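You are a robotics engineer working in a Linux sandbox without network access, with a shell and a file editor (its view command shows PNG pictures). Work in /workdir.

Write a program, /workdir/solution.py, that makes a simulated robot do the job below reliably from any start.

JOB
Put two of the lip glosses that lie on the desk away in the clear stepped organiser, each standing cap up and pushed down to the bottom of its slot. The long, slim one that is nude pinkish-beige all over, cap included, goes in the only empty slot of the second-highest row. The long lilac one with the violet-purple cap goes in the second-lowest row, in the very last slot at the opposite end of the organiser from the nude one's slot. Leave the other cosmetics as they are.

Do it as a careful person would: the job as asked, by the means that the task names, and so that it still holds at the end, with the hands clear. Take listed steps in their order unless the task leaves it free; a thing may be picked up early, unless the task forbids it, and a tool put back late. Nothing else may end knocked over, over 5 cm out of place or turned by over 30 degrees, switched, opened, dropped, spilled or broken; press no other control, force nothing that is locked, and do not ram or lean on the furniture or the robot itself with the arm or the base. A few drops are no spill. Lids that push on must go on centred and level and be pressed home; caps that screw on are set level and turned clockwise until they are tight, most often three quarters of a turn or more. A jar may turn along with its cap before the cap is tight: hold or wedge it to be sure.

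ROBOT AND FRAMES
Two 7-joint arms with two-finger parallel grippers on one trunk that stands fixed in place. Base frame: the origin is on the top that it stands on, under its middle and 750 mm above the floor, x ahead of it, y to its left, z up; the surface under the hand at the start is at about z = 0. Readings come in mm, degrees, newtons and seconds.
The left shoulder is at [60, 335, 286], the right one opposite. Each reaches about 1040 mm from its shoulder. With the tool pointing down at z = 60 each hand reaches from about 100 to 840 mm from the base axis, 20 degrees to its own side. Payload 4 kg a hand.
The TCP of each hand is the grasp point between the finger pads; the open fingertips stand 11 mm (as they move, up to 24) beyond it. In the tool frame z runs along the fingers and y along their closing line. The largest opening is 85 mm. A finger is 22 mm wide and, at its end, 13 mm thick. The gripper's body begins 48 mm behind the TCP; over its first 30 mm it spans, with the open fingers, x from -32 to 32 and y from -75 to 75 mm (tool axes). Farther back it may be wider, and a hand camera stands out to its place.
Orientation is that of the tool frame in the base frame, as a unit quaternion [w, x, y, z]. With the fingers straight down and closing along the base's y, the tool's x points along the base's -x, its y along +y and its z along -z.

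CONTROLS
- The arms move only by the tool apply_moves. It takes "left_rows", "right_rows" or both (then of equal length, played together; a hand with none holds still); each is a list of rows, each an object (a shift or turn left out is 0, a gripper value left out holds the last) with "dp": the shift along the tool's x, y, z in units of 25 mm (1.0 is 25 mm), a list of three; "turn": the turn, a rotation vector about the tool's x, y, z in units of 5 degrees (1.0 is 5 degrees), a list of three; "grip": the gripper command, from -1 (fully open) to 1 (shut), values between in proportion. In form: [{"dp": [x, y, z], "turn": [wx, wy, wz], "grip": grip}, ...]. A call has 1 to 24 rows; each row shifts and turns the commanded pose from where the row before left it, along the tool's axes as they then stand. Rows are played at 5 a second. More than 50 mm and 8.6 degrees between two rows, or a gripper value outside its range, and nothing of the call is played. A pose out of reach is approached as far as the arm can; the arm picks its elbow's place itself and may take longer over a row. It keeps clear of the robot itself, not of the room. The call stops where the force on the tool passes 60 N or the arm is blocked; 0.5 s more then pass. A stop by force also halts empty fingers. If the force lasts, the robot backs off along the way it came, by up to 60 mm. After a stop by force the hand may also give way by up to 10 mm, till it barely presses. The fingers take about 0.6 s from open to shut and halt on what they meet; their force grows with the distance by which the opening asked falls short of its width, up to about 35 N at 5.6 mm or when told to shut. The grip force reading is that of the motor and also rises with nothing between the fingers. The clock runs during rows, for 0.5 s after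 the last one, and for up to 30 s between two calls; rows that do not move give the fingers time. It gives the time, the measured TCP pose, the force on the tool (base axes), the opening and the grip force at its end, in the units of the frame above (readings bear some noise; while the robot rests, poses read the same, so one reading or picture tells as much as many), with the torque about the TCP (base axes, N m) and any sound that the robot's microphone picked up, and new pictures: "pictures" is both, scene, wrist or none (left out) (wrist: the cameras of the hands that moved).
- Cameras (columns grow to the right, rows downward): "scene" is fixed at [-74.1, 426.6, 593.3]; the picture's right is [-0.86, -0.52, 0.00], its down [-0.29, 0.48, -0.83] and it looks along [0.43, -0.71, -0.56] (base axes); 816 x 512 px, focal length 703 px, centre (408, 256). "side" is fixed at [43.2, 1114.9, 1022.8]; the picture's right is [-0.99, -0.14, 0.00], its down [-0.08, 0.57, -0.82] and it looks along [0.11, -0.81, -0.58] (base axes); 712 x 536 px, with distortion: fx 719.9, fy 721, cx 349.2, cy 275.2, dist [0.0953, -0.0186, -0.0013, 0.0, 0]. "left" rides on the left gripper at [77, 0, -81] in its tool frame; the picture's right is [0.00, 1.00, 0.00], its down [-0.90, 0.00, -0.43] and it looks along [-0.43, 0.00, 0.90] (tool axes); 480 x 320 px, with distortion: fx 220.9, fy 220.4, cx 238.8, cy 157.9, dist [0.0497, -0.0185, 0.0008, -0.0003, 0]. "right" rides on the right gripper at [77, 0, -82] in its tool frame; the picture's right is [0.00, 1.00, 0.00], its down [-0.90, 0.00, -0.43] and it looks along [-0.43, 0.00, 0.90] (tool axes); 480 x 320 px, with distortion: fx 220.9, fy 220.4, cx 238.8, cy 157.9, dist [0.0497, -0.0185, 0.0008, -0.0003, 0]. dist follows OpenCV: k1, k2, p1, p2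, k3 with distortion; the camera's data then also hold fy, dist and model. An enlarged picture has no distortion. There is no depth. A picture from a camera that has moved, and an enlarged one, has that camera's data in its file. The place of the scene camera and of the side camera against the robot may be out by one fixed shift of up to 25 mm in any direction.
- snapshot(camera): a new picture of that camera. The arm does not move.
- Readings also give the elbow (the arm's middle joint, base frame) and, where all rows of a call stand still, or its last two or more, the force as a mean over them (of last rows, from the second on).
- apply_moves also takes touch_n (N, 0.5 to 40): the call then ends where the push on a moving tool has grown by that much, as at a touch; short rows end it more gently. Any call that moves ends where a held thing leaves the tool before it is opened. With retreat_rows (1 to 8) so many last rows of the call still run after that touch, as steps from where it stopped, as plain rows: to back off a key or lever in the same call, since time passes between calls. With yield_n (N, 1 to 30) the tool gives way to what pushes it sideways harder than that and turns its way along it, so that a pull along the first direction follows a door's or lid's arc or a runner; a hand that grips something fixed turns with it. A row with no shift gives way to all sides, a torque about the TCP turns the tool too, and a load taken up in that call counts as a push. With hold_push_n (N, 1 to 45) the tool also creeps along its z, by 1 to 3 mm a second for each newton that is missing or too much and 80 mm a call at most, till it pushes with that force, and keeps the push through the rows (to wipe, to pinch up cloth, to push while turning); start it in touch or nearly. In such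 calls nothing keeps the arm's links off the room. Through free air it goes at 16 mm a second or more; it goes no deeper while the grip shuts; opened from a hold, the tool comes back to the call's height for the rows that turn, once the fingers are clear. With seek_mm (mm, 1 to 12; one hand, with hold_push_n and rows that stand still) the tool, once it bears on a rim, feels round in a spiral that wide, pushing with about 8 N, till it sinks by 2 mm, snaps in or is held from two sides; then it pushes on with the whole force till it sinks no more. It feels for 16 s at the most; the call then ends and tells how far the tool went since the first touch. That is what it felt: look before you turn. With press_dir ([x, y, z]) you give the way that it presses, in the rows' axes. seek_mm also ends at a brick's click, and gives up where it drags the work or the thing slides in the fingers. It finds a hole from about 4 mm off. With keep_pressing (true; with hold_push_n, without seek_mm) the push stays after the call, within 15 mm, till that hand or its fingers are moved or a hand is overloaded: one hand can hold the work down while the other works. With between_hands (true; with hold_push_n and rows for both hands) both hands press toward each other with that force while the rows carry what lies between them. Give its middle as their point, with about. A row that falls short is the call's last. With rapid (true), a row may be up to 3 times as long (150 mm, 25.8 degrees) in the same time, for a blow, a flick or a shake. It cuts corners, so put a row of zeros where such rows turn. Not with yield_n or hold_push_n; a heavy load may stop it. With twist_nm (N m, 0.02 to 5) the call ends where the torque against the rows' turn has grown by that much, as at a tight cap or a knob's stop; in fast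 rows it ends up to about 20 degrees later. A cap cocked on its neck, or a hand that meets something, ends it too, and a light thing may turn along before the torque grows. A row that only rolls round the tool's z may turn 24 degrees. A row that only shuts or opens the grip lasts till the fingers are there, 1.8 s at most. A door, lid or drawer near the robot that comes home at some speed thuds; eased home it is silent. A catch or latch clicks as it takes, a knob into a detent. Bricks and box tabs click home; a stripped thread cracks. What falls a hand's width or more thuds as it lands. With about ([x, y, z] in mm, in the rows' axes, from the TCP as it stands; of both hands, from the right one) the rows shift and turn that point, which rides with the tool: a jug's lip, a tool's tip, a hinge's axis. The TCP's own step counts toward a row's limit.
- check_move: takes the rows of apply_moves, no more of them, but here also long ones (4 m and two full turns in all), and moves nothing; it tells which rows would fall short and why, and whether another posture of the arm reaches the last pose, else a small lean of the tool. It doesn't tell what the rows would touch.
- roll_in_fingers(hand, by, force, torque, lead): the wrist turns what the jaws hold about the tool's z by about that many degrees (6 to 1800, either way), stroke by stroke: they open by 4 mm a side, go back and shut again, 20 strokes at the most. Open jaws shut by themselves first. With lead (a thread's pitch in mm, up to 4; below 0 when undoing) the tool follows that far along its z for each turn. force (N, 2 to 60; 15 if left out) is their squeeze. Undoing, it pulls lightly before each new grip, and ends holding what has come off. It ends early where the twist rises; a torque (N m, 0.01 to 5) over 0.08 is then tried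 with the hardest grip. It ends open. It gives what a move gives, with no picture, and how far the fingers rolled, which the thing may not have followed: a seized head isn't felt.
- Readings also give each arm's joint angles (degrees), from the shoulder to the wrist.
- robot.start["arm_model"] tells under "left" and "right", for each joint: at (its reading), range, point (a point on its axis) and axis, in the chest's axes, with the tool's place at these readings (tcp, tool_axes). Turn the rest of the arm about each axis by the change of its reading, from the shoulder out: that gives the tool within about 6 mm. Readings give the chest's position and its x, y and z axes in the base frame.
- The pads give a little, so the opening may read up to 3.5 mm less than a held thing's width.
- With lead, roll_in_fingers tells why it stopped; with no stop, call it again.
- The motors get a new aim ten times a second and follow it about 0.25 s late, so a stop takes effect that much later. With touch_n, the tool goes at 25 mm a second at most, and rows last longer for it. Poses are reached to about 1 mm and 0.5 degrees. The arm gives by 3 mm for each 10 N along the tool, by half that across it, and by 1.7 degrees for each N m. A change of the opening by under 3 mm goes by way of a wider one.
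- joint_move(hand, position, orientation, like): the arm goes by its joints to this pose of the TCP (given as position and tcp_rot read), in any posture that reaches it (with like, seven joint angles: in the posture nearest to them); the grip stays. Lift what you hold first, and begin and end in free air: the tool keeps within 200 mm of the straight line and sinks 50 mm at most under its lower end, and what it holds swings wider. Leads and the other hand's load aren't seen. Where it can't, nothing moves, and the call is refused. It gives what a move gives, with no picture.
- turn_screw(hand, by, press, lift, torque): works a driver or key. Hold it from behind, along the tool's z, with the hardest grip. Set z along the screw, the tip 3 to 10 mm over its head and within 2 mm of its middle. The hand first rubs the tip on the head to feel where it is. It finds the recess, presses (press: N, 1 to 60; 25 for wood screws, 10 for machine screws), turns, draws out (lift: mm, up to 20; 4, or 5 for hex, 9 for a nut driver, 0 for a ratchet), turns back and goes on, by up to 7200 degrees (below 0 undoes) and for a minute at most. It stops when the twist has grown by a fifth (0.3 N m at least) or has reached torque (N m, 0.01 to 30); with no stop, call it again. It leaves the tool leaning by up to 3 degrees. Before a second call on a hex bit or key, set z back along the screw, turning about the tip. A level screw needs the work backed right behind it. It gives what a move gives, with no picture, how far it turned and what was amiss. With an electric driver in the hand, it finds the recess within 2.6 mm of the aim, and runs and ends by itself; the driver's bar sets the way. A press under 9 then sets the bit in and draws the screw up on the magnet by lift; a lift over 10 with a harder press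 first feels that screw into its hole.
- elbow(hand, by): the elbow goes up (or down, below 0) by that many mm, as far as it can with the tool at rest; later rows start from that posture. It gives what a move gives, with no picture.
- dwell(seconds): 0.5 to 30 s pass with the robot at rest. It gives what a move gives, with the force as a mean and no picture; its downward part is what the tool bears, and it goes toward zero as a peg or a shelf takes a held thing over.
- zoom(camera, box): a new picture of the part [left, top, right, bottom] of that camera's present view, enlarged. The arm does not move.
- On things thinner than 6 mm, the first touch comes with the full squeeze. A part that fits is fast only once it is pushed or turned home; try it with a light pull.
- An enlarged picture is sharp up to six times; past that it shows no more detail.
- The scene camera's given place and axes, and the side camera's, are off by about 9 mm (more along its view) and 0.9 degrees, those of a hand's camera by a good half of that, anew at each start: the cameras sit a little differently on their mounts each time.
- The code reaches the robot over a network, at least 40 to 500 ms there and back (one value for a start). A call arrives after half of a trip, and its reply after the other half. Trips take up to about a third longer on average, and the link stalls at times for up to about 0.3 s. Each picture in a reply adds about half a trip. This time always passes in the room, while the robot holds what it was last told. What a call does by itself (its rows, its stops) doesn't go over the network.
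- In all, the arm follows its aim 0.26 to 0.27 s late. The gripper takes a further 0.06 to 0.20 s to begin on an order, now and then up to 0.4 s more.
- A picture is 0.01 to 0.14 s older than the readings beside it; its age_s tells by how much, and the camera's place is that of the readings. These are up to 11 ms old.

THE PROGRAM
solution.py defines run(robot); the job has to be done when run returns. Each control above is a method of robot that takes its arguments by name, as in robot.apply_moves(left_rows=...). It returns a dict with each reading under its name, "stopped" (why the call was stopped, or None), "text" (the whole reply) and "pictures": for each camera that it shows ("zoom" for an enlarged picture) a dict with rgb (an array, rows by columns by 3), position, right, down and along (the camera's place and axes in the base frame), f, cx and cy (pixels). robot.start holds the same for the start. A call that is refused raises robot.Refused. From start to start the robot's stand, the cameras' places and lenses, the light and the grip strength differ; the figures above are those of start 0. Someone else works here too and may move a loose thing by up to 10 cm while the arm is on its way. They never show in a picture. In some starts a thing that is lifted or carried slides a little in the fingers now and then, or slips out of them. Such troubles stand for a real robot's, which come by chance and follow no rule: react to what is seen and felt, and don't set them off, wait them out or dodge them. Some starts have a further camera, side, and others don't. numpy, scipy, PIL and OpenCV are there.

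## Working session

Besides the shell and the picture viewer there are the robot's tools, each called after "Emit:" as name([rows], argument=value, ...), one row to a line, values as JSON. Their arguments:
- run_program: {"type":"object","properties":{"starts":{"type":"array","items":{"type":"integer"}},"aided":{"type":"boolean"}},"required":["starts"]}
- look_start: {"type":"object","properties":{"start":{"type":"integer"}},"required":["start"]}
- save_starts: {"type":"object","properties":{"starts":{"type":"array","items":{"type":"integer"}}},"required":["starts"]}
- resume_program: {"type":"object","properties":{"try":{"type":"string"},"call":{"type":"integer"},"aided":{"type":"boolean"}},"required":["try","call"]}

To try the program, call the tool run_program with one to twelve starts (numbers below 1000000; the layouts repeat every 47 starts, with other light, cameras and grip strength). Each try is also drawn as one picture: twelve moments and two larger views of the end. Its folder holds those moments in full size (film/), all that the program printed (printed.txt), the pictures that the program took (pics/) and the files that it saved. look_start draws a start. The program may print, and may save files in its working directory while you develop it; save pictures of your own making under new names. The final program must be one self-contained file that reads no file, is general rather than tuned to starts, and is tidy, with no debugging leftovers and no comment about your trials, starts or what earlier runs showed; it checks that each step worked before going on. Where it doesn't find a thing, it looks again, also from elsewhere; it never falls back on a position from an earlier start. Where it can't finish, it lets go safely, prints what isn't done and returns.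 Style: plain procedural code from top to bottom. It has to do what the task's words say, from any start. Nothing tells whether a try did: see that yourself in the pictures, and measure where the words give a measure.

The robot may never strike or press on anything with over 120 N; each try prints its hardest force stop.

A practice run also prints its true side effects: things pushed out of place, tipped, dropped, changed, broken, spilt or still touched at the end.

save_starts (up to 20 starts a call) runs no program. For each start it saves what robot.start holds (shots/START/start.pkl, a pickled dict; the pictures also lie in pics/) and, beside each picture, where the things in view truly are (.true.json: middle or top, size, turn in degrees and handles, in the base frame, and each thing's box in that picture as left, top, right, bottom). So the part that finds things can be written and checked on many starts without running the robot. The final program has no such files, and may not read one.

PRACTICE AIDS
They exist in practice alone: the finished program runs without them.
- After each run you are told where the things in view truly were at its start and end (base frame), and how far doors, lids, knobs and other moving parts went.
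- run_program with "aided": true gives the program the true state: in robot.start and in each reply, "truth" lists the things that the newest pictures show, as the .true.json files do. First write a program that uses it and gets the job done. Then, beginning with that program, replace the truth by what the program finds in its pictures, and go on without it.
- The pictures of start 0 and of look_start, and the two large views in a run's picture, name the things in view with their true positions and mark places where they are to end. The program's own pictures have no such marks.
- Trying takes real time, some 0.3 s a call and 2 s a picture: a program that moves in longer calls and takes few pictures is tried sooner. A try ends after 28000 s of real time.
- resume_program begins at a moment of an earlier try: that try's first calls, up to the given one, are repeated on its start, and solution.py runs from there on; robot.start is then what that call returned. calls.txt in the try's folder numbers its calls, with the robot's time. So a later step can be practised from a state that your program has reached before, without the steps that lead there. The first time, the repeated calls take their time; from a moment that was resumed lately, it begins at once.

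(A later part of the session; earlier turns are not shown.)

```bash
cd /workdir; wc -l dev/p*.py; cat dev/build.sh; cat dev/p1_head.py dev/p4_arms.py
```

```text
  137 dev/p1_head.py
  131 dev/p2_rack.py
  222 dev/p3_gloss.py
  349 dev/p4_arms.py
  165 dev/p5_plan.py
  243 dev/p6_job.py
 1247 total
#!/bin/bash
# usage: build.sh [debug]
cd /workdir
cat dev/p1_head.py <(echo) dev/p2_rack.py <(echo) dev/p3_gloss.py dev/p4_arms.py dev/p5_plan.py dev/p6_job.py | cat -s | python3 -c "
import sys,re
s=sys.stdin.read()
s=re.sub(r'\n+(\n(?:def |class |# -----))',r'\n\n\1',s)
s=re.sub(r'(# -----[^\n]*\n(?:#[^\n]*\n)*)\n\n',r'\1\n',s)
print(s.rstrip())" > dev/all.py
cp dev/all.py solution.py
if [ -n "$1" ]; then
echo "WRAP='calibrate find_slots follow_rack view_lying locate measure_held choose_grip choose_spot choose_laying best_shown pick_up lay_down take_from_desk pass_over take_from_slot stand_in_slot view_slots view_upright take_upright seated fit_gloss put_away $2'.split()" >> solution.py
cat dev/debug.py >> solution.py; fi
python3 -m py_compile solution.py && wc -l dev/all.py
"""Stand the nude and the lilac lip gloss in their slots of the stepped organiser.

The hand cameras find everything, and are calibrated on the organiser's white rim.
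A gloss that lies hemmed in is pinched at a free end and laid on open desk. The left
hand takes it by the body and offers the cap; the right hand takes the cap from above,
lowers the gloss into its slot until it feels the bottom, lets go and looks at it.
Lengths are in mm, in the base frame unless said otherwise.
"""
from contextlib import suppress
from itertools import product
from types import SimpleNamespace

import cv2
import numpy as np
from scipy.ndimage import (binary_fill_holes, distance_transform_edt, gaussian_filter, gaussian_filter1d,
                           maximum_filter1d)
from scipy.optimize import least_squares
from scipy.spatial.transform import Rotation

# The organiser: 6 x 4 slots. Rim and floor heights are listed from its low side.
COLUMNS, ROWS, PITCH = 6, 4, 25.85
RIM_Z = (19.3, 30.2, 42.3, 56.2, 70.2)
FLOOR_Z = (2.0, 8.0, 16.0, 31.0)
TALLEST = 150.0                      # top of what stands in the two high rows

# The glosses. Seam: from the foot. Tint: log(R/G), log(B/G) against the desk.
NUDE = dict(name="nude gloss", length=118.0, seam=75.0, radii=(6.55, 6.55, 6.55),
            tint=(0.23, -0.07), coloured_from=0.0, cap_grip=13.0)
LILAC = dict(name="lilac gloss", length=95.0, seam=62.5, radii=(7.3, 8.8, 9.3),
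             tint=(0.05, 0.25), coloured_from=19.0, cap_grip=18.0)

# The hand, in its tool frame.
TIP = 24.0                           # nearly shut fingertips stand this far beyond the TCP
PADS = np.array([0.0, 0.0, 17.0])    # where the pads hold a gloss
CAMERA_AT = np.array([77.0, 0.0, -81.0])
CAMERA_AXES = np.array([[0.0, 1.0, 0.0], [-0.903, 0.0, -0.43], [-0.43, 0.0, 0.903]]).T
WRIST = 309.5                        # from the wrist to the TCP

# The arms; the right one mirrors the left.
SIDE, OTHER = dict(left=1, right=-1), dict(left="right", right="left")
SHOULDER = np.array([60.0, 335.0, 286.0])
EASY_YAW = 120.0                     # the middle of the yaws that the last joint allows
EASY_POSTURE = [-45.0, 40.0, -75.0, 105.0, 25.0, 70.0, 0.0]        # joint angles with the elbow out
WALL_X = 615.0                       # the hands keep short of the wall behind the desk
PARKING = np.array([390.0, 400.0, 300.0])
CLEAR_Z = 210.0                      # with the TCP this high a hand passes over everything
LIFT = 35.0                          # a gloss lifted this far passes over the lying ones
UP = np.array([0.0, 0.0, 1.0])
ATTEMPTS = 16                        # for each gloss


class Setback(Exception):
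    """A step did not work."""


# ---------------------------------------------------------------- geometry

def unit(v):
    return v / (np.linalg.norm(v, axis=-1, keepdims=True) + 1e-12)


def level(degrees):
    """The level unit vector with this heading."""
    return np.array([np.cos(np.radians(degrees)), np.sin(np.radians(degrees)), 0.0])


def heading(v):
    return np.degrees(np.arctan2(v[1], v[0]))


def wrapped(degrees):
    return (degrees + 180) % 360 - 180


def turn(axis, degrees):
    return Rotation.from_rotvec(np.radians(degrees) * np.asarray(axis, float)).as_matrix()


def turn_onto(a, b):
    """The least turn that takes the unit vector a onto b."""
    return Rotation.from_quat(np.append(np.cross(a, b), 1 + a @ b)).as_matrix()


def rotation_vector(matrix):
    return np.degrees(Rotation.from_matrix(matrix).as_rotvec())


def pointing_down(yaw):
    """Tool axes with the fingers straight down; at yaw 0 the camera is on the robot's side."""
    return turn(UP, yaw) @ np.diag([-1.0, 1.0, -1.0])


def floor_grid(x_range, y_range, step, z):
    x, y = np.meshgrid(np.arange(*x_range, step), np.arange(*y_range, step), indexing="ij")
    return np.dstack([x, y, np.full_like(x, z, dtype=float)])


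# ---------------------------------------------------------------- pictures

def read_picture(picture, grey=(0.0, 0.0)):
    """An enlarged picture as a "shot": log brightness, tint against grey, and the camera."""
    log = np.log(picture["rgb"].astype(np.float32) + 6.0)
    tint = cv2.GaussianBlur(log[..., [0, 2]] - log[..., 1:2], (0, 0), 0.6)
    axes = np.stack([picture["right"], picture["down"], picture["along"]], axis=1)
    return dict(light=log.mean(axis=2), tint=tint - np.float32(grey), f=picture["f"],
                centre=np.array([picture["cx"], picture["cy"]]),
                position=np.array(picture["position"], float),
                axes=Rotation.from_matrix(axes).as_matrix())


def commonest_tint(shots):
    tints = np.concatenate([shot["tint"][::3, ::3].reshape(-1, 2) for shot in shots])
    tint = np.median(tints, axis=0)
    for reach in (0.15, 0.08):
        near = np.linalg.norm(tints - tint, axis=1) < reach
        tint = np.median(tints[near], axis=0) if near.any() else tint
    return tint


def corrected(shot, mount):
    """The shot with the camera's mounting error (shift in mm, turn in 0.01 rad) put right."""
    return dict(shot, position=shot["position"] + shot["axes"] @ mount[:3],
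                axes=shot["axes"] @ Rotation.from_rotvec(mount[3:] / 100).as_matrix())


def project(shot, points):
    local = (points - shot["position"]) @ shot["axes"]
    return local[..., :2] / np.maximum(local[..., 2:], 1.0) * shot["f"] + shot["centre"]


def sample(image, pixels):
    """Values of the image at a 2-D array of pixels; NaN outside it."""
    pixels = pixels.astype(np.float32)
    return cv2.remap(image, pixels[..., 0], pixels[..., 1], cv2.INTER_LINEAR,
                     borderMode=cv2.BORDER_CONSTANT, borderValue=(np.nan,) * 4)




# ---------------------------------------------------------------- the arms
# "bot" keeps the robot, its latest readings, the cameras' calibration, the organiser's pose,
# the open spot of desk, the grips that were blocked, and the gloss's pose in the hand that has it.
# A hand's pose is the TCP's position and the matrix whose columns are the tool's axes.

def pose_of(bot, hand):
    w, x, y, z = bot.now[hand + "_tcp_rot"]
    return np.array(bot.now[hand + "_position"], float), Rotation.from_quat([x, y, z, w]).as_matrix()


def lean_and_yaw(hand, axes):
    """Tool axes as a lean from straight down (a rotation vector) and a yaw that suits the wrist."""
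    lean = rotation_vector(turn_onto(-UP, axes[:, 2]))
    yaw = heading(-(turn(lean, -1) @ axes)[:, 0])
    return np.append(lean, wrapped(yaw - EASY_YAW * SIDE[hand]) + EASY_YAW * SIDE[hand])


def foremost(position, axes):
    """The greatest x that the wrist, the gripper's body or the camera comes to."""
    return position[0] + max(75 - WRIST * axes[0, 2], 80, 45 + axes[0] @ CAMERA_AT)


def in_reach(hand, position, axes):
    to_wrist = (position - WRIST * axes[:, 2]) * (1, SIDE[hand], 1) - SHOULDER
    yaw = lean_and_yaw(hand, axes)[3] * SIDE[hand]
    return (262 < np.linalg.norm(to_wrist) < 690 and foremost(position, axes) < WALL_X
            and abs(yaw - EASY_YAW) < 140 and yaw > heading(to_wrist) - 15)


def way_between(hand, start, end, step, about):
    """Poses from start to end; the point "about" of the tool frame goes straight."""
    angles = [lean_and_yaw(hand, axes) for _, axes in (start, end)]
    points = [position + axes @ about for position, axes in (start, end)]
    change = angles[1] - angles[0]
    degrees = np.linalg.norm(change[:3]) + abs(change[3])
    length = np.linalg.norm(points[1] - points[0]) + np.radians(degrees) * np.linalg.norm(about)
    poses = []
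    for share in np.linspace(0, 1, 2 + int(max(length / step, degrees / 7))):
        angle = angles[0] + share * change
        axes = turn(angle[:3], 1) @ pointing_down(angle[3])
        poses.append((points[0] + share * (points[1] - points[0]) - axes @ about, axes))
    return poses


def play(bot, hand, rows, touch=None):
    """Play rows; True if a touch ended them. Any other stop is a setback."""
    for first in range(0, len(rows), 24):
        options = {"touch_n": touch} if touch else {}
        bot.now = bot.robot.apply_moves(**{hand + "_rows": rows[first:first + 24]}, **options)
        for holder in list(bot.held):
            if bot.now[holder + "_gripper_width"] < 6:
                del bot.held[holder]
                raise Setback("it slipped out of the fingers")
        if touch and "as much as was asked" in (bot.now["stopped"] or ""):
            return True
        if bot.now["stopped"]:
            raise Setback(bot.now["stopped"])
    return False


def move(bot, hand, position, axes, step=40.0, touch=None, about=(0.0, 0.0, 0.0)):
    """Move straight, by step mm a row, and come to rest; True if a touch ended the move."""
    if foremost(position, axes) > max(WALL_X, foremost(*pose_of(bot, hand))) + 10:
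        raise Setback("the wall is in the way")
    poses = way_between(hand, pose_of(bot, hand), (position, axes), step, np.array(about))
    rows = [dict(dp=(a.T @ (q - p) / 25).tolist(), turn=(rotation_vector(a.T @ b) / 5).tolist())
            for (p, a), (q, b) in zip(poses, poses[1:])]
    if play(bot, hand, rows + [dict(dp=[0, 0, 0])], touch):
        return True
    if np.linalg.norm(pose_of(bot, hand)[0] - position) > 15:
        raise Setback(f"the {hand} hand fell short of its aim")
    return False


def settle(bot, hand, position, axes):
    """Take out what a move has left of its way."""
    for _ in range(2):
        reached, reached_axes = pose_of(bot, hand)
        if np.linalg.norm(reached - position) > 1.3 or np.linalg.norm(rotation_vector(reached_axes.T @ axes)) > 0.5:
            move(bot, hand, position, axes)


def withdraw(bot, hand):
    """Draw an empty hand back along its fingers, then up above everything."""
    position, axes = pose_of(bot, hand)
    if position[2] < CLEAR_Z - 10 and foremost(position - 50 * axes[:, 2], axes) < WALL_X:
        position = position - 50 * axes[:, 2]
        move(bot, hand, position, axes, 12.0)
    if position[2] < CLEAR_Z - 10:
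        move(bot, hand, np.append(position[:2], CLEAR_Z), axes)


def mend_posture(bot, hand):
    """Swing an elbow back out that is on the inner side, where the joints run out of range."""
    angles = bot.now[hand + "_joint angles"]
    if angles[1] > 0 and angles[2] < 15:
        return
    (x, y, z), axes = pose_of(bot, hand)
    for place in ((x, y, max(z, PARKING[2])), (min(x, PARKING[0]), y, max(z, PARKING[2]))):
        move(bot, hand, np.array(place), axes, 25.0)
    play(bot, hand, [dict(turn=[0, 0, -SIDE[hand] * angles[6] / 75])] * 15)
    with suppress(bot.robot.Refused):
        bot.now = bot.robot.elbow(hand=hand, by=300)
    with suppress(bot.robot.Refused):
        bot.now = bot.robot.joint_move(hand=hand, position=bot.now[hand + "_position"],
                                       orientation=bot.now[hand + "_tcp_rot"], like=EASY_POSTURE)


def travel(bot, hand, position, axes):
    """Take an empty hand over everything to a pose, or to the place above it if it is low."""
    withdraw(bot, hand)
    mend_posture(bot, hand)
    move(bot, hand, np.append(position[:2], max(position[2], CLEAR_Z)), axes)


def park(bot, hand):
    position = PARKING * (1, SIDE[hand], 1)
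    if np.linalg.norm(pose_of(bot, hand)[0] - position) > 20:
        travel(bot, hand, position, pointing_down(0))


def open_to(bot, hand, width):
    bot.held.pop(hand, None)
    if abs(bot.now[hand + "_gripper_width"] - width) > 1:
        play(bot, hand, [dict(grip=1 - width / 42.5)])


def shut_on(bot, hand, radius, held):
    """Shut the fingers, check that they hold a thing of this radius, and note its pose in them."""
    play(bot, hand, [dict(grip=1.0), dict(grip=1.0)])
    width = bot.now[hand + "_gripper_width"]
    if not -3.5 < width - 2 * radius < 3.0:
        open_to(bot, hand, min(max(width, 2 * radius) + 6, 85))
        raise Setback(f"the fingers shut to {width:.1f} mm")
    bot.held[hand] = held


def to_tool(pose, foot, axis):
    return (foot - pose[0]) @ pose[1], axis @ pose[1]


def from_tool(pose, foot, axis):
    return pose[0] + pose[1] @ foot, pose[1] @ axis


# ---------------------------------------------------------------- looking

def camera_pose(at, target, yaw):
    """The hand's pose that puts its camera at a place, looking at the target."""
    along = unit(target - at)
    down = unit(level(yaw) - (level(yaw) @ along) * along)
    axes = np.stack([np.cross(down, along), down, along], axis=1) @ CAMERA_AXES.T
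    return at - axes @ CAMERA_AT, axes


def aim_camera(bot, hand, at, target, yaw):
    """Take the hand's camera to a place, or as near to it as the wall allows, looking at the target."""
    while foremost(*camera_pose(at, target, yaw)) > WALL_X:
        at = at - 5 * level(0)
    travel(bot, hand, *camera_pose(at, target, yaw))


def enlarge(bot, hand, points=None, margin=15.0):
    """A picture from the hand's camera: its whole view, or the part round the points."""
    middle, half = np.array([240.0, 160.0]), np.array([240.0, 160.0])
    if points is not None:
        position, axes = pose_of(bot, hand)
        camera = dict(position=position + axes @ CAMERA_AT, axes=axes @ CAMERA_AXES, f=224.0, centre=middle)
        around = margin * np.concatenate([np.eye(3), -np.eye(3)])
        pixels = project(corrected(camera, bot.mount[hand]), (points[:, None] + around).reshape(-1, 3))
        low, high = pixels.min(axis=0), pixels.max(axis=0)
        half = half * np.clip(((high - low) / 2 / half).max(), 0.25, 1.0)
        middle = np.clip((low + high) / 2, half, 2 * middle - half)
    box = np.round(np.concatenate([middle - half, middle + half])).astype(int).tolist()
    return bot.robot.zoom(camera=hand, box=box)["pictures"]["zoom"]


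def shoot(bot, hand, points=None, margin=15.0):
    return corrected(read_picture(enlarge(bot, hand, points, margin), bot.grey[hand]), bot.mount[hand])


def rack_corners(rack):
    return rim_point(rack, [0, 0, COLUMNS, COLUMNS], [0, ROWS, 0, ROWS])


def surveys(bot):
    """Wide views of the desk from the left hand, one place after another."""
    park(bot, "right")
    open_to(bot, "left", 85)
    beside = 60.0 if bot.rack is None else bot.rack[1] + 130
    for x, y in ((310, beside), (310, beside - 200), (330, beside + 170), (250, beside - 60)):
        aim_camera(bot, "left", np.array([x, y, 400.0]), np.array([x + 80.0, y, 0.0]), 0)
        yield shoot(bot, "left")


def search_rack(bot):
    """Likely poses of the organiser, each guessed from a wide view and checked in an enlarged one."""
    headings = np.arange(-180, 180, 3)
    for wide in surveys(bot):
        guess = find_rack(wide, wide["position"] + (70, 0, 0), (150, 220), headings, True)[0]
        rack, share, _ = find_rack(shoot(bot, "left", rack_corners(guess), 40.0), guess, (55, 55), headings, True)
        if share > 0.35:
            yield rack


def calibrate(bot, hand, rack):
    """Fit the camera's mounting error and the organiser's pose to four views of the rim."""
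    park(bot, OTHER[hand])
    middle, side = np.append(rack[:2], 40.0), SIDE[hand]
    pictures = []
    for offset, aside, yaw in (((-110, 0, 260), 0, 0), ((-60, -90, 270), 0, 80),
                               ((-50, 110, 270), 0, -15), ((-50, 120, 290), 1, 0)):
        at = middle + turn(UP, rack[2]) @ (np.array(offset) * (1, side, 1))
        aim_camera(bot, hand, at, at * (1, 1, 0) if aside else middle, yaw * side)
        pictures.append(enlarge(bot, hand, rack_corners(rack), 30.0))
    grey = commonest_tint([read_picture(picture) for picture in pictures])
    shots = [read_picture(picture, grey) for picture in pictures]
    traces = [find_rack(shot, rack, (45, 45), rack[2] + np.arange(-6, 7, 2), True)[2] for shot in shots]
    mount, rack, share = fit_rim(shots, rack, traces, True)
    if share < 0.7:
        return None
    bot.mount[hand], bot.grey[hand], bot.rack = mount, grey, rack
    return [corrected(shot, mount) for shot in shots]


def find_slots(bot):
    """Calibrate both cameras; return the nude's and the lilac's slot as (column, row)."""
    for rack in search_rack(bot):
        shots = calibrate(bot, "left", rack)
        if shots and calibrate(bot, "right", bot.rack):
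            colours = [slot_colour(shots, bot.rack, column, 2) for column in range(COLUMNS)]
            column = int(np.argmin(colours))
            if colours[column] < 0.6 * sorted(colours)[1]:
                return (column, 2), (0 if column >= COLUMNS / 2 else COLUMNS - 1, 1)
    raise Setback("the organiser and its empty slot were not found")


def follow_rack(bot, shot):
    """Bring the organiser's pose up to date from a shot; False if the shot doesn't show it."""
    _, rack, share = fit_rim([shot], bot.rack, [trace_rim(shot, bot.rack, 4.0)], False)
    if share < 0.8:
        other, other_share, _ = find_rack(shot, bot.rack, (110, 110), bot.rack[2] + np.arange(-42, 43, 3), False)
        rack, share = (other, other_share) if other_share > share else (rack, share)
    if share > 0.5:
        bot.rack = rack
    return share > 0.5


def view_rack(bot, hand):
    """Look where the organiser is now, also from farther off if it has been moved."""
    park(bot, OTHER[hand])
    for height, margin in ((260, 20.0), (330, 120.0)):
        middle = np.append(bot.rack[:2], 40.0)
        aim_camera(bot, hand, middle - 80 * level(bot.rack[2]) + height * UP, middle, 0)
        if follow_rack(bot, shoot(bot, hand, rack_corners(bot.rack), margin)):
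            return
    raise Setback("the organiser is not to be seen")


def view_lying(bot, gloss, middle, direction):
    """Two close views of a place, from either side: the shots and the gloss's pose, or None."""
    def places(yaw):
        return [np.append(middle[:2], 325.0) + aside * level(heading(direction) + 120) - 10 * level(yaw)
                for aside in (50, -50)]

    def awkwardness(yaw):
        return (abs(level(yaw) @ direction) + max(yaw - 110, 0) / 30
                + 3 * sum(not in_reach("left", *camera_pose(at, middle, yaw)) for at in places(yaw)))

    yaw, shots = min(range(-15, 180, 5), key=awkwardness), []
    for at in places(yaw):
        aim_camera(bot, "left", at, middle, yaw)
        shots.append(shoot(bot, "left", middle + np.array([[-45.0], [45.0]]) * direction, 55.0))
    for candidate in lying_candidates(shots[1], gloss, middle[0] + np.array([-90, 90]), middle[1] + np.array([-90, 90])):
        if pose := fit_loose(shots, gloss, *candidate):
            return shots, *pose
    return None


def slanting_places(middle, facing_to):
    """Two places for a camera that looks down slantwise at a point, each with its yaw."""
    return [(middle - 190 * level(yaw) + 205 * UP, yaw) for yaw in (facing_to + 25, facing_to - 25)]


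def view_upright(bot, gloss, place):
    """Two slanting views of a place: the shots and the pose of the gloss that stands there, or None."""
    middle, shots = place + 60 * UP, []
    facing_to = min(range(25, 200, 15), key=lambda angle: sum(
        not in_reach("left", *camera_pose(at, middle, yaw)) for at, yaw in slanting_places(middle, angle)))
    for at, yaw in slanting_places(middle, facing_to):
        aim_camera(bot, "left", at, middle, yaw)
        shots.append(shoot(bot, "left", ends_of(gloss, place, UP), 45.0))
    feet = place + floor_grid((-50, 51), (-50, 51), 2.0, 0.0).reshape(-1, 3)
    foot, _ = best_shown(shots, gloss, feet, np.tile(UP, (len(feet), 1)))
    pose = fit_loose(shots, gloss, foot + gloss["length"] / 2 * UP, UP)
    return (shots, *pose) if pose and ends_of(gloss, *pose)[:, 2].min() < 8 else None


def locate(bot, gloss):
    """Search the desk: the wide shot, the close shots, and the gloss's foot and axis."""
    for wide in surveys(bot):
        x, y = wide["position"][:2]
        for candidate in lying_candidates(wide, gloss, (x - 200, x + 280), (y - 380, y + 380)):
            if found := view_lying(bot, gloss, *candidate):
                return wide, found
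        for place in upright_candidates(wide, gloss, floor_grid((x - 100, 520), (y - 300, y + 300), 2.0, 0.0)):
            if room_by_rack(bot.rack, place + 10 * UP) > 0 and (found := view_upright(bot, gloss, place)):
                return wide, found
    raise Setback("it was not found")


def view_slots(bot, gloss, slot):
    """Two views of the organiser from its low side: the gloss's pose if it is in a slot, else None."""
    view_rack(bot, "right")
    open_to(bot, "right", 85)
    middle, shots = np.append(bot.rack[:2], 60.0), []
    corners = rim_point(bot.rack, [0, 0, COLUMNS, COLUMNS], [0, 3, 0, 3])
    for at, yaw in slanting_places(middle, bot.rack[2]):
        aim_camera(bot, "right", at, middle, yaw)
        shots.append(shoot(bot, "right", np.concatenate([corners, corners + 80 * UP])))
    return fit_in_slot(shots, gloss, bot.rack, list({slot, *product(range(COLUMNS), (0, 1))}))


def measure_held(bot, gloss, hand, hidden):
    """Bring the pose of the gloss in a hand up to date, from both hand cameras.

    The fingers hide the stretch of it that is given from the pads. If it is not where it
    was, wider pictures are searched for any way that it may have swung or slid.
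    """
    pose = pose_of(bot, hand)
    pads, closing = pose[0] + pose[1] @ PADS, pose[1][:, 1]
    foot, axis = from_tool(pose, *bot.held[hand])
    swings = np.array([turn(closing, angle) @ axis for angle in range(-88, 89, 4)])
    slides = floor_grid((-6, gloss["length"] + 7), (-8, 9), 4.0, 0.0).reshape(-1, 3)
    for margin in (20.0, 90.0):
        shots = [shoot(bot, camera, ends_of(gloss, foot, axis), margin) for camera in (hand, OTHER[hand])]
        guess = (foot, axis)
        if margin > 20:
            feet = [pads - along * swing + across * np.cross(swing, closing)
                    for swing in swings for along, across, _ in slides]
            guess = best_shown(shots, gloss, np.array(feet), np.repeat(swings, len(slides), axis=0))
        *seen, share, marks = fit_gloss(shots, gloss, *guess, lambda *at: (ends_of(gloss, *at) - pads) @ closing,
                                        13.0, (pads - guess[0]) @ guess[1] + np.array(hidden))
        if share > 0.45 and marks > 0.8:
            bot.held[hand] = to_tool(pose, *seen)
            return
    raise Setback("it is not to be seen in the fingers")
```

```bash
cd /workdir; cat dev/p5_plan.py dev/p6_job.py
```

```text
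# ---------------------------------------------------------------- choosing grips and places

def clutter(shot, grid):
    """0 to 1 over a level grid: how much the picture looks like a thing rather than bare desk."""
    pixels = project(shot, grid)
    light, tint = sample(shot["light"], pixels), sample(shot["tint"], pixels)
    sharp, soft = (np.hypot(*(gaussian_filter(light, sigma, order=order) for order in ((1, 0), (0, 1))))
                   for sigma in (1.0, 3.75))
    edges = np.clip(((sharp - soft) - 0.015) / 0.03, 0, 1)
    colours = np.clip((np.linalg.norm(tint, axis=2) - 0.13) / 0.1, 0, 1)
    return np.nan_to_num(np.maximum(edges, colours), nan=1.0)


def off_gloss(gloss, foot, axis, points):
    """How far the points are from the gloss's surface."""
    along = np.clip((points - foot) @ axis, 0, gloss["length"])
    return np.linalg.norm(points - foot - along[..., None] * axis, axis=-1) - radius_at(gloss, along)


def raised(shots, grid):
    """0 to 1 over a 0.5 mm grid on the desk: how much two views differ. Flat shadows don't."""
    a, b = (np.dstack([sample(shot["light"], project(shot, grid)), 2 * sample(shot["tint"], project(shot, grid))])
            for shot in shots)
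    difference = gaussian_filter(np.nan_to_num(a - b), (1.5, 1.5, 0))
    shading = np.median(difference, axis=(0, 1))
    for sigma, width in ((50, 0.15), (25, 0.06), (16, 0.04)):
        flat = np.exp(-((difference - shading) ** 2).sum(axis=2, keepdims=True) / width ** 2) + 1e-6
        shading = gaussian_filter(flat * difference, (sigma, sigma, 0)) / gaussian_filter(flat, (sigma, sigma, 0))
    return np.clip((np.linalg.norm(difference - shading, axis=2) - 0.06) / 0.08, 0, 1)


def depth_in_things(shots, grid, gloss, foot, axis):
    """Over a 0.5 mm grid on the desk: how far inside the gloss's neighbours; below 0 outside them."""
    things = (raised(shots, grid) > 0.5) & (off_gloss(gloss, foot * (1, 1, 0), unit(axis * (1, 1, 0)), grid) > 4)
    things = distance_transform_edt(binary_fill_holes(distance_transform_edt(~things) < 4)) > 4
    return (distance_transform_edt(things) - distance_transform_edt(~things)) / 2 - 2.5    # parallax widens them


def room_by_rack(rack, points):
    """Level distance from points to what reaches their height of the organiser and its contents."""
    along, back = in_rack_axes(rack, points)
    front = np.interp(points[..., 2], RIM_Z[:3], (-2 * PITCH, -PITCH, 0))
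    gaps = np.array([np.abs(along) - 3 * PITCH, np.maximum(front - back, back - 2 * PITCH)]) - 1
    room = np.hypot(*np.maximum(gaps, 0)) + np.minimum(gaps.max(axis=0), 0)
    return np.where(points[..., 2] > TALLEST + 10, np.inf, room)


def finger_prints(opening):
    """Points all over both fingertips, in the tool frame."""
    tip = floor_grid((-11, 11.1), (opening / 2, opening / 2 + 13.1), 1.0, TIP).reshape(-1, 3)
    return np.concatenate([tip, tip * (1, -1, 1)])


def hand_outline():
    """Points under the linkage, the body, the camera and the wrist, with a margin, in the tool frame."""
    parts = [((-20, 21), (-60, 61), -10.0), ((-40, 41), (-80, 81), -45.0), ((40, 111), (-40, 41), -55.0)]
    parts += [((-50, 51), (-50, 51), z) for z in (-110.0, -170.0, -230.0)]
    return np.concatenate([floor_grid(x, y, 10.0, z).reshape(-1, 3) for x, y, z in parts])


def grip_pose(gloss, foot, axis, station, yaw, aside, lean):
    """The hand's pose to grip a lying gloss so far from its foot, from above or leaning along it."""
    axes = pointing_down(yaw) @ turn((0, 1, 0), lean)
    tips = foot + station * axis + aside * axes[:, 1]
    tips[2] = max(tips[2] - radius_at(gloss, station) - 2, 0) + 11 * abs(axes[2, 0]) + 1.5
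    return tips - TIP * axes[:, 2], axes


def has_room(bot, hand, position, axes, outline):
    """Whether a hand reaches a pose and is clear of the organiser and of what lies on the desk."""
    points = position + outline @ axes.T
    return in_reach(hand, position, axes) and points[:, 2].min() > 22 and room_by_rack(bot.rack, points).min() > 0


def choose_grip(bot, gloss, shots, foot, axis):
    """A firm grip for the left hand with the fingers on bare desk, and whether it can offer the cap."""
    step, length = 0.5, gloss["length"]
    corner = (foot + length / 2 * axis)[:2] - 100
    grid = floor_grid((corner[0], corner[0] + 200), (corner[1], corner[1] + 200), step, 0.0)
    depth = depth_in_things(shots, grid, gloss, foot, axis)
    outline, choices = hand_outline(), []
    stations = np.concatenate([np.arange(-5, 5), np.arange(5, length - 5, 2), length + np.arange(-4, 6)])
    for lean in (0, 15, -15, 30, -30, 45, -45):
        if choices and min(choices)[0] < 1.5 + abs(lean) / 12:
            break
        for station, twist, aside, flip in product(stations, (-4, 0, 4), (-3.2, -1.8, 0, 1.8, 3.2), (0, 180)):
            grip = (station, heading(axis) + twist + flip, aside, lean)
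            position, axes = grip_pose(gloss, foot, axis, *grip)
            if not has_room(bot, "left", position, axes, outline):
                continue
            tips = position + finger_prints(2 * radius_at(gloss, station) + 6) @ axes.T
            room = room_by_rack(bot.rack, tips).min()
            i, j = np.round((tips[:, :2] - corner) / step).astype(int).T
            gripped = min(station + 11, length - station + 11, 22)
            offers_cap = flip and not lean and 63 <= length - station <= 68
            off_blocked = [(position - place) @ axes[:, :2] / (14.0, 1.8) for place in bot.blocked]
            cost = (12 * (depth[i, j] > 0).mean() + np.interp(depth[i, j].max(), (-4, 0.5, 4), (0, 0.8, 4))
                    + 0.2 * max(5 - room, 0) ** 2 + 14 / (gripped - 4) + 0.008 * abs(station - length / 2)
                    + 0.04 * abs(twist) + 0.14 * aside ** 2 + abs(lean) / 12
                    + 0.3 * ((axes[:, 0] @ axis) * (length / 2 - station) > 0) - offers_cap
                    + sum(3 * np.exp(-offset @ offset) for offset in off_blocked))
            if room > 0.5 and (gripped == 22 or not lean):
                choices.append((cost, grip, offers_cap))
    if not choices:
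        raise Setback("the fingers have no room round it")
    return min(choices)[1:]


def choose_spot(bot, gloss, wide, foot, axis):
    """The barest stretch of desk near the organiser, halfway between the shoulders' reach and the wall."""
    step = 2.0
    grid = floor_grid((200, 620), (-450, 600), step, 0.0)
    things = clutter(wide, grid) * (off_gloss(gloss, foot, axis, grid) > 15)
    room = room_by_rack(bot.rack, grid)
    cost = gaussian_filter(np.maximum(things, room < 0), 45 / step) + 0.00015 * room
    suitable = (np.abs(grid[..., 0] - 400) <= 20) & (room > 170) & (grid[..., 1] > bot.rack[1]) & (grid[..., 1] < 400)
    if not suitable.any():
        raise Setback("there is no open desk to lay it on")
    return grid[suitable][cost[suitable].argmin()]


def choose_laying(bot, hand, gloss):
    """The hand's pose that sets its gloss on the open spot with the least fall, the cap pointing ahead."""
    ends, outline, choices = ends_of(gloss, *bot.held[hand]), hand_outline(), []
    for yaw, lean in product(range(0, 360, 15), range(-70, 71, 5)):
        axes = pointing_down(yaw) @ turn((0, 1, 0), lean)
        heights = ends @ axes[2] - gloss["radii"][::2]
        height = 0.5 - min(heights.min(), (finger_prints(0) @ axes[2]).min() - 1.5)
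        position = np.append((bot.spot - axes @ ends.mean(axis=0))[:2], height)
        if has_room(bot, hand, position, axes, outline):
            cost = height + heights.max() + 0.15 * abs(lean) - 5 * axes[0] @ bot.held[hand][1]
            choices.append((cost, position, axes))
    if not choices:
        raise Setback("the hand has no room to lay it down")

    def with_its_way(choice):
        cost, position, axes = choice
        way = way_between(hand, pose_of(bot, hand), (position + LIFT * UP, axes), 40.0, ends.mean(axis=0))
        return cost + 10 * sum(not in_reach(hand, *pose) for pose in way)

    return min(sorted(choices, key=lambda choice: choice[0])[:60], key=with_its_way)[1:]


def choose_route(bot, hand, gloss, end):
    """Poses that take a held gloss to the end pose past the organiser: straight, by a corner or over it."""
    foot, axis = bot.held[hand]
    line = foot + np.linspace(0, gloss["length"], 13)[:, None] * axis
    points, start = np.concatenate([line, hand_outline()]), pose_of(bot, hand)

    def room(position, axes):
        return room_by_rack(bot.rack, position + points @ axes.T).min()

    def aloft(position, axes):
        return position + max(TALLEST + 25 - (position + points @ axes.T)[:, 2].min(), 0) * UP, axes

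    corners = [(start[0] + share * np.array(way) * (end[0] - start[0]), start[1])
               for share in (1.0, 0.7, 0.5, 0.35) for way in ((0, 1, 0), (1, 0, 0))]
    least = min(room(*start) - 1, room(*end) - 1, 15)
    for route in [[end]] + [[corner, end] for corner in corners]:
        way = [pose for a, b in zip([start] + route, route) for pose in way_between(hand, a, b, 10.0, line[6])]
        if all(room(*pose) >= least for pose in way) and all(in_reach(hand, *pose) for pose in route[:-1]):
            return route
    return [aloft(*start), aloft(*end), end]


# ---------------------------------------------------------------- the steps

def middle_in_hand(bot, hand, gloss):
    return ends_of(gloss, *bot.held[hand]).mean(axis=0)


def carry(bot, hand, gloss, position, axes, touch=None):
    for pose in choose_route(bot, hand, gloss, (position, axes)):
        if move(bot, hand, *pose, 25.0, touch, middle_in_hand(bot, hand, gloss)):
            raise Setback("it met something on its way")


def pick_up(bot, gloss, foot, axis, grip):
    """Grip a lying gloss with the left hand and lift it over the other lying things."""
    position, axes = grip_pose(gloss, foot, axis, *grip)
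    station, radius, known = grip[0], radius_at(gloss, grip[0]), ends_of(gloss, foot, axis)
    travel(bot, "left", position, axes)
    open_to(bot, "left", 2 * radius + 6)
    if move(bot, "left", position + 45 * UP, axes, 25.0, touch=3):
        bot.blocked.append(position)
        raise Setback("the hand met something on its way down")
    settle(bot, "left", position + 45 * UP, axes)

    seen = fit_gloss([shoot(bot, "left", known)], gloss, foot, axis,
                     lambda *pose: 5 * (ends_of(gloss, *pose) - known)[:, 2], 7.0)
    if seen[2] < 0.4 or np.linalg.norm(ends_of(gloss, *seen[:2]) - known, axis=1).max() > 5:
        raise Setback("it no longer lies where it was seen")

    for height in (24, 12, 0):
        touched = move(bot, "left", position + height * UP, axes, 3.0, touch=min(3 + 2 * len(bot.blocked), 9))
        if touched and pose_of(bot, "left")[0][2] > position[2] + radius - 4:
            bot.blocked.append(position)
            raise Setback("a finger came down on something")
    pose = pose_of(bot, "left")
    gripped, held_axis = (vector * (1, 0, 1) for vector in to_tool(pose, foot + station * axis, axis))
    shut_on(bot, "left", radius, (gripped - station * unit(held_axis), unit(held_axis)))
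    move(bot, "left", pose[0] + LIFT * UP, axes, 10.0)


def lay_down(bot, hand, gloss):
    """Lay the held gloss on the open spot and open the fingers."""
    position, axes = choose_laying(bot, hand, gloss)
    middle = ends_of(gloss, *from_tool(pose_of(bot, hand), *bot.held[hand])).mean(axis=0)
    above = max(middle[2] - (position + axes @ middle_in_hand(bot, hand, gloss))[2], LIFT)
    carry(bot, hand, gloss, position + above * UP, axes)
    move(bot, hand, position, axes, 4.0, touch=5)
    open_to(bot, hand, 2 * gloss["radii"][2] + 12)


def end_on_pose(gloss, foot, axis, back, yaw=0.0):
    """A hand's pose that has the gloss's upper end between its fingers, or so far short of it."""
    top, outward = (foot + gloss["length"] * axis, axis) if axis[2] > 0 else (foot, -axis)
    return top + (TIP - gloss["cap_grip"] + back) * outward, turn_onto(UP, outward) @ pointing_down(yaw)


def take_end(bot, hand, gloss, foot, axis, yaw=0.0):
    """Slide a hand's open fingers over the gloss's upper end and shut them."""
    for back, step in ((gloss["cap_grip"] + 12, 10.0), (0, 3.0)):
        pose = end_on_pose(gloss, foot, axis, back, yaw)
        if move(bot, hand, *pose, step, touch=2.5):
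            raise Setback(f"the {hand} hand met something before its fingers were round it")
        settle(bot, hand, *pose)
    shut_on(bot, hand, gloss["radii"][2 if axis[2] > 0 else 0], to_tool(pose, foot, axis))


def take_upright(bot, gloss, foot, axis):
    """Lift a gloss that stands on the desk by its upper end, with the left hand."""
    opening = 2 * gloss["radii"][2] + 12
    outline = np.concatenate([hand_outline(), finger_prints(opening)])

    def room(yaw):
        position, axes = end_on_pose(gloss, foot, axis, 0, yaw)
        return in_reach("left", position, axes), min(room_by_rack(bot.rack, position + outline @ axes.T).min(), 20)

    yaw = max(range(0, 360, 15), key=room)
    travel(bot, "left", *end_on_pose(gloss, foot, axis, 60, yaw))
    open_to(bot, "left", opening)
    take_end(bot, "left", gloss, foot, axis, yaw)
    move(bot, "left", *end_on_pose(gloss, foot, axis, LIFT, yaw), 10.0)


def take_from_desk(bot, gloss):
    """Pick the gloss up by its body with the left hand, first laying it on open desk if need be."""
    wide, found = locate(bot, gloss)
    bot.spot = choose_spot(bot, gloss, wide, *found[1:])
    for _ in range(3):
        close, foot, axis = found
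        if abs(axis[2]) > 0.8:
            take_upright(bot, gloss, foot, axis)
        else:
            grip, offers_cap = choose_grip(bot, gloss, close, foot, axis)
            pick_up(bot, gloss, foot, axis, grip)
            if offers_cap:
                return
        lay_down(bot, "left", gloss)
        if not (found := view_lying(bot, gloss, bot.spot, level(0))):
            raise Setback("it does not lie where it was laid")
    raise Setback("its body cannot be gripped where it was laid")


def pass_over(bot, gloss):
    """The left hand offers the cap over the open spot; the right hand takes it and the left draws back."""
    offer = turn(level(0), -45) @ pointing_down(90)
    carry(bot, "left", gloss, bot.spot + 110 * UP - offer @ middle_in_hand(bot, "left", gloss), offer)
    foot, axis = from_tool(pose_of(bot, "left"), *bot.held["left"])
    travel(bot, "right", *end_on_pose(gloss, foot, axis, 140))
    open_to(bot, "right", 2 * gloss["radii"][2] + 16)
    move(bot, "right", *end_on_pose(gloss, foot, axis, 60), 25.0)
    measure_held(bot, gloss, "left", (-30, 14))
    seen_foot, seen_axis = from_tool(pose_of(bot, "left"), *bot.held["left"])
    if seen_axis @ axis < np.cos(np.radians(14)) or abs((seen_foot - foot) @ axis) > 15:
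        raise Setback("it has shifted too far in the fingers")
    take_end(bot, "right", gloss, seen_foot, seen_axis)
    open_to(bot, "left", 2 * gloss["radii"][2] + 16)
    position, axes = pose_of(bot, "left")
    move(bot, "left", position - 120 * axes[:, 2], axes, 20.0)


def take_from_slot(bot, gloss, foot, axis):
    """Draw a gloss that stands badly, or in a wrong slot, out by its cap."""
    travel(bot, "right", *end_on_pose(gloss, foot, axis, 60))
    open_to(bot, "right", 2 * gloss["radii"][2] + 8)
    take_end(bot, "right", gloss, foot, axis)
    move(bot, "right", *end_on_pose(gloss, foot, axis, (RIM_Z[3] + 10 - foot[2]) / axis[2]), 6.0)


def upright_pose(bot, foot):
    """The right hand's pose that holds its gloss upright with the foot at a point."""
    held_foot, held_axis = bot.held["right"]
    axes = pointing_down(bot.rack[2])
    axes = turn_onto(axes @ held_axis, UP) @ axes
    return foot - axes @ held_foot, axes


def bring_before_slot(bot, gloss, column, height):
    """Carry the gloss upright along the organiser's low rows to the slot's column."""
    along = in_rack_axes(bot.rack, pose_of(bot, "right")[0])[0] / PITCH + COLUMNS / 2
    for place, touch in ((np.clip(along, -2.5, COLUMNS + 2.5), None), (column + 0.5, 3)):
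        carry(bot, "right", gloss, *upright_pose(bot, np.append(rim_point(bot.rack, place, 1.0)[:2], height)), touch)
        if not follow_rack(bot, shoot(bot, "right", rack_corners(bot.rack), 20.0)):
            raise Setback("the organiser is not where it was")
    middle = ends_of(gloss, *from_tool(pose_of(bot, "right"), *bot.held["right"])).mean(axis=0)
    aim_camera(bot, "left", middle + (0, 215, 180), middle, 90)
    open_to(bot, "left", 85)


def stand_in_slot(bot, gloss, slot):
    """Lower the gloss into its slot until it presses on the bottom, and let go."""
    column, row = slot
    height = RIM_Z[row + 1] + 12
    for _ in range(3):
        bring_before_slot(bot, gloss, column, height)
        measure_held(bot, gloss, "right", (-15, 30))
        floor = slot_floor(bot.rack, column, row)
        above = upright_pose(bot, np.append(floor[:2], height))
        if move(bot, "right", *above, 5.0, touch=2.5):
            continue
        settle(bot, "right", *above)
        for depth, step in ((RIM_Z[row] - floor[2] - 8, 3.0), (6, 3.0), (-8, 1.0)):
            if move(bot, "right", *upright_pose(bot, floor + depth * UP), step, touch=2.5):
                if from_tool(pose_of(bot, "right"), *bot.held["right"])[0][2] < floor[2] + 12:
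                    open_to(bot, "right", 2 * gloss["radii"][2] + 7)
                    return
                break
        move(bot, "right", *above, 10.0)
    raise Setback("it would not go down into its slot")


def seated(bot, foot, axis, slot):
    """Whether a pose is upright on the bottom of the slot."""
    offset = foot - slot_floor(bot.rack, *slot)
    return np.linalg.norm(offset[:2]) < 11 and offset[2] < 4 and axis[2] > np.cos(np.radians(10))


def recover(bot, gloss):
    """After a setback: draw back the empty hands and lay down what is still held."""
    if len(bot.held) == 2:
        open_to(bot, "right", 2 * gloss["radii"][2] + 16)
    for hand in SIDE:
        if hand not in bot.held:
            if bot.now[hand + "_gripper_width"] < 6:
                open_to(bot, hand, 2 * gloss["radii"][2] + 6)
            withdraw(bot, hand)
    for hand in list(bot.held):
        park(bot, OTHER[hand])
        foot, axis = from_tool(pose_of(bot, hand), *bot.held[hand])
        if room_by_rack(bot.rack, foot) < 0:
            position, axes = pose_of(bot, hand)
            move(bot, hand, position + max(RIM_Z[-1] - foot[2], 0) * UP, axes, 6.0)
        mend_posture(bot, hand)
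        lay_down(bot, hand, gloss)


def put_away(bot, gloss, slot):
    """Work on one gloss until it is seen seated in its slot; False if that does not come about."""
    bot.blocked = []
    for attempt in range(ATTEMPTS + 1):
        try:
            recover(bot, gloss)
            standing = view_slots(bot, gloss, slot) if attempt else view_rack(bot, "left")
            if standing and seated(bot, *standing, slot):
                return True
            if attempt == ATTEMPTS:
                break
            if standing:
                take_from_slot(bot, gloss, *standing)
            else:
                take_from_desk(bot, gloss)
                pass_over(bot, gloss)
            stand_in_slot(bot, gloss, slot)
        except (Setback, bot.robot.Refused) as setback:
            print(f"Setback with the {gloss['name']}: {setback}")
    return False


def clear_hands(bot):
    """Set down whatever a hand still holds right below it, and park both hands."""
    for hand in SIDE:
        try:
            if hand in bot.held:
                position, axes = pose_of(bot, hand)
                move(bot, hand, np.append(position[:2], TIP), axes, 5.0, touch=3)
                open_to(bot, hand, bot.now[hand + "_gripper_width"] + 8)
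            park(bot, hand)
        except (Setback, bot.robot.Refused) as setback:
            print(f"The {hand} hand is not parked: {setback}")


def run(robot):
    bot = SimpleNamespace(robot=robot, now=robot.start, rack=None, spot=None, blocked=[], held={},
                          mount=dict(left=np.zeros(6), right=np.zeros(6)), grey=dict(left=(0, 0), right=(0, 0)))
    try:
        slots = find_slots(bot)
    except (Setback, robot.Refused) as setback:
        print(f"Not done: neither gloss is put away; {setback}.")
        clear_hands(bot)
        return
    for gloss, slot in zip((NUDE, LILAC), slots):
        done = put_away(bot, gloss, slot)
        print(f"The {gloss['name']} stands in its slot." if done else f"Not done: the {gloss['name']} is not in its slot.")
        clear_hands(bot)
```

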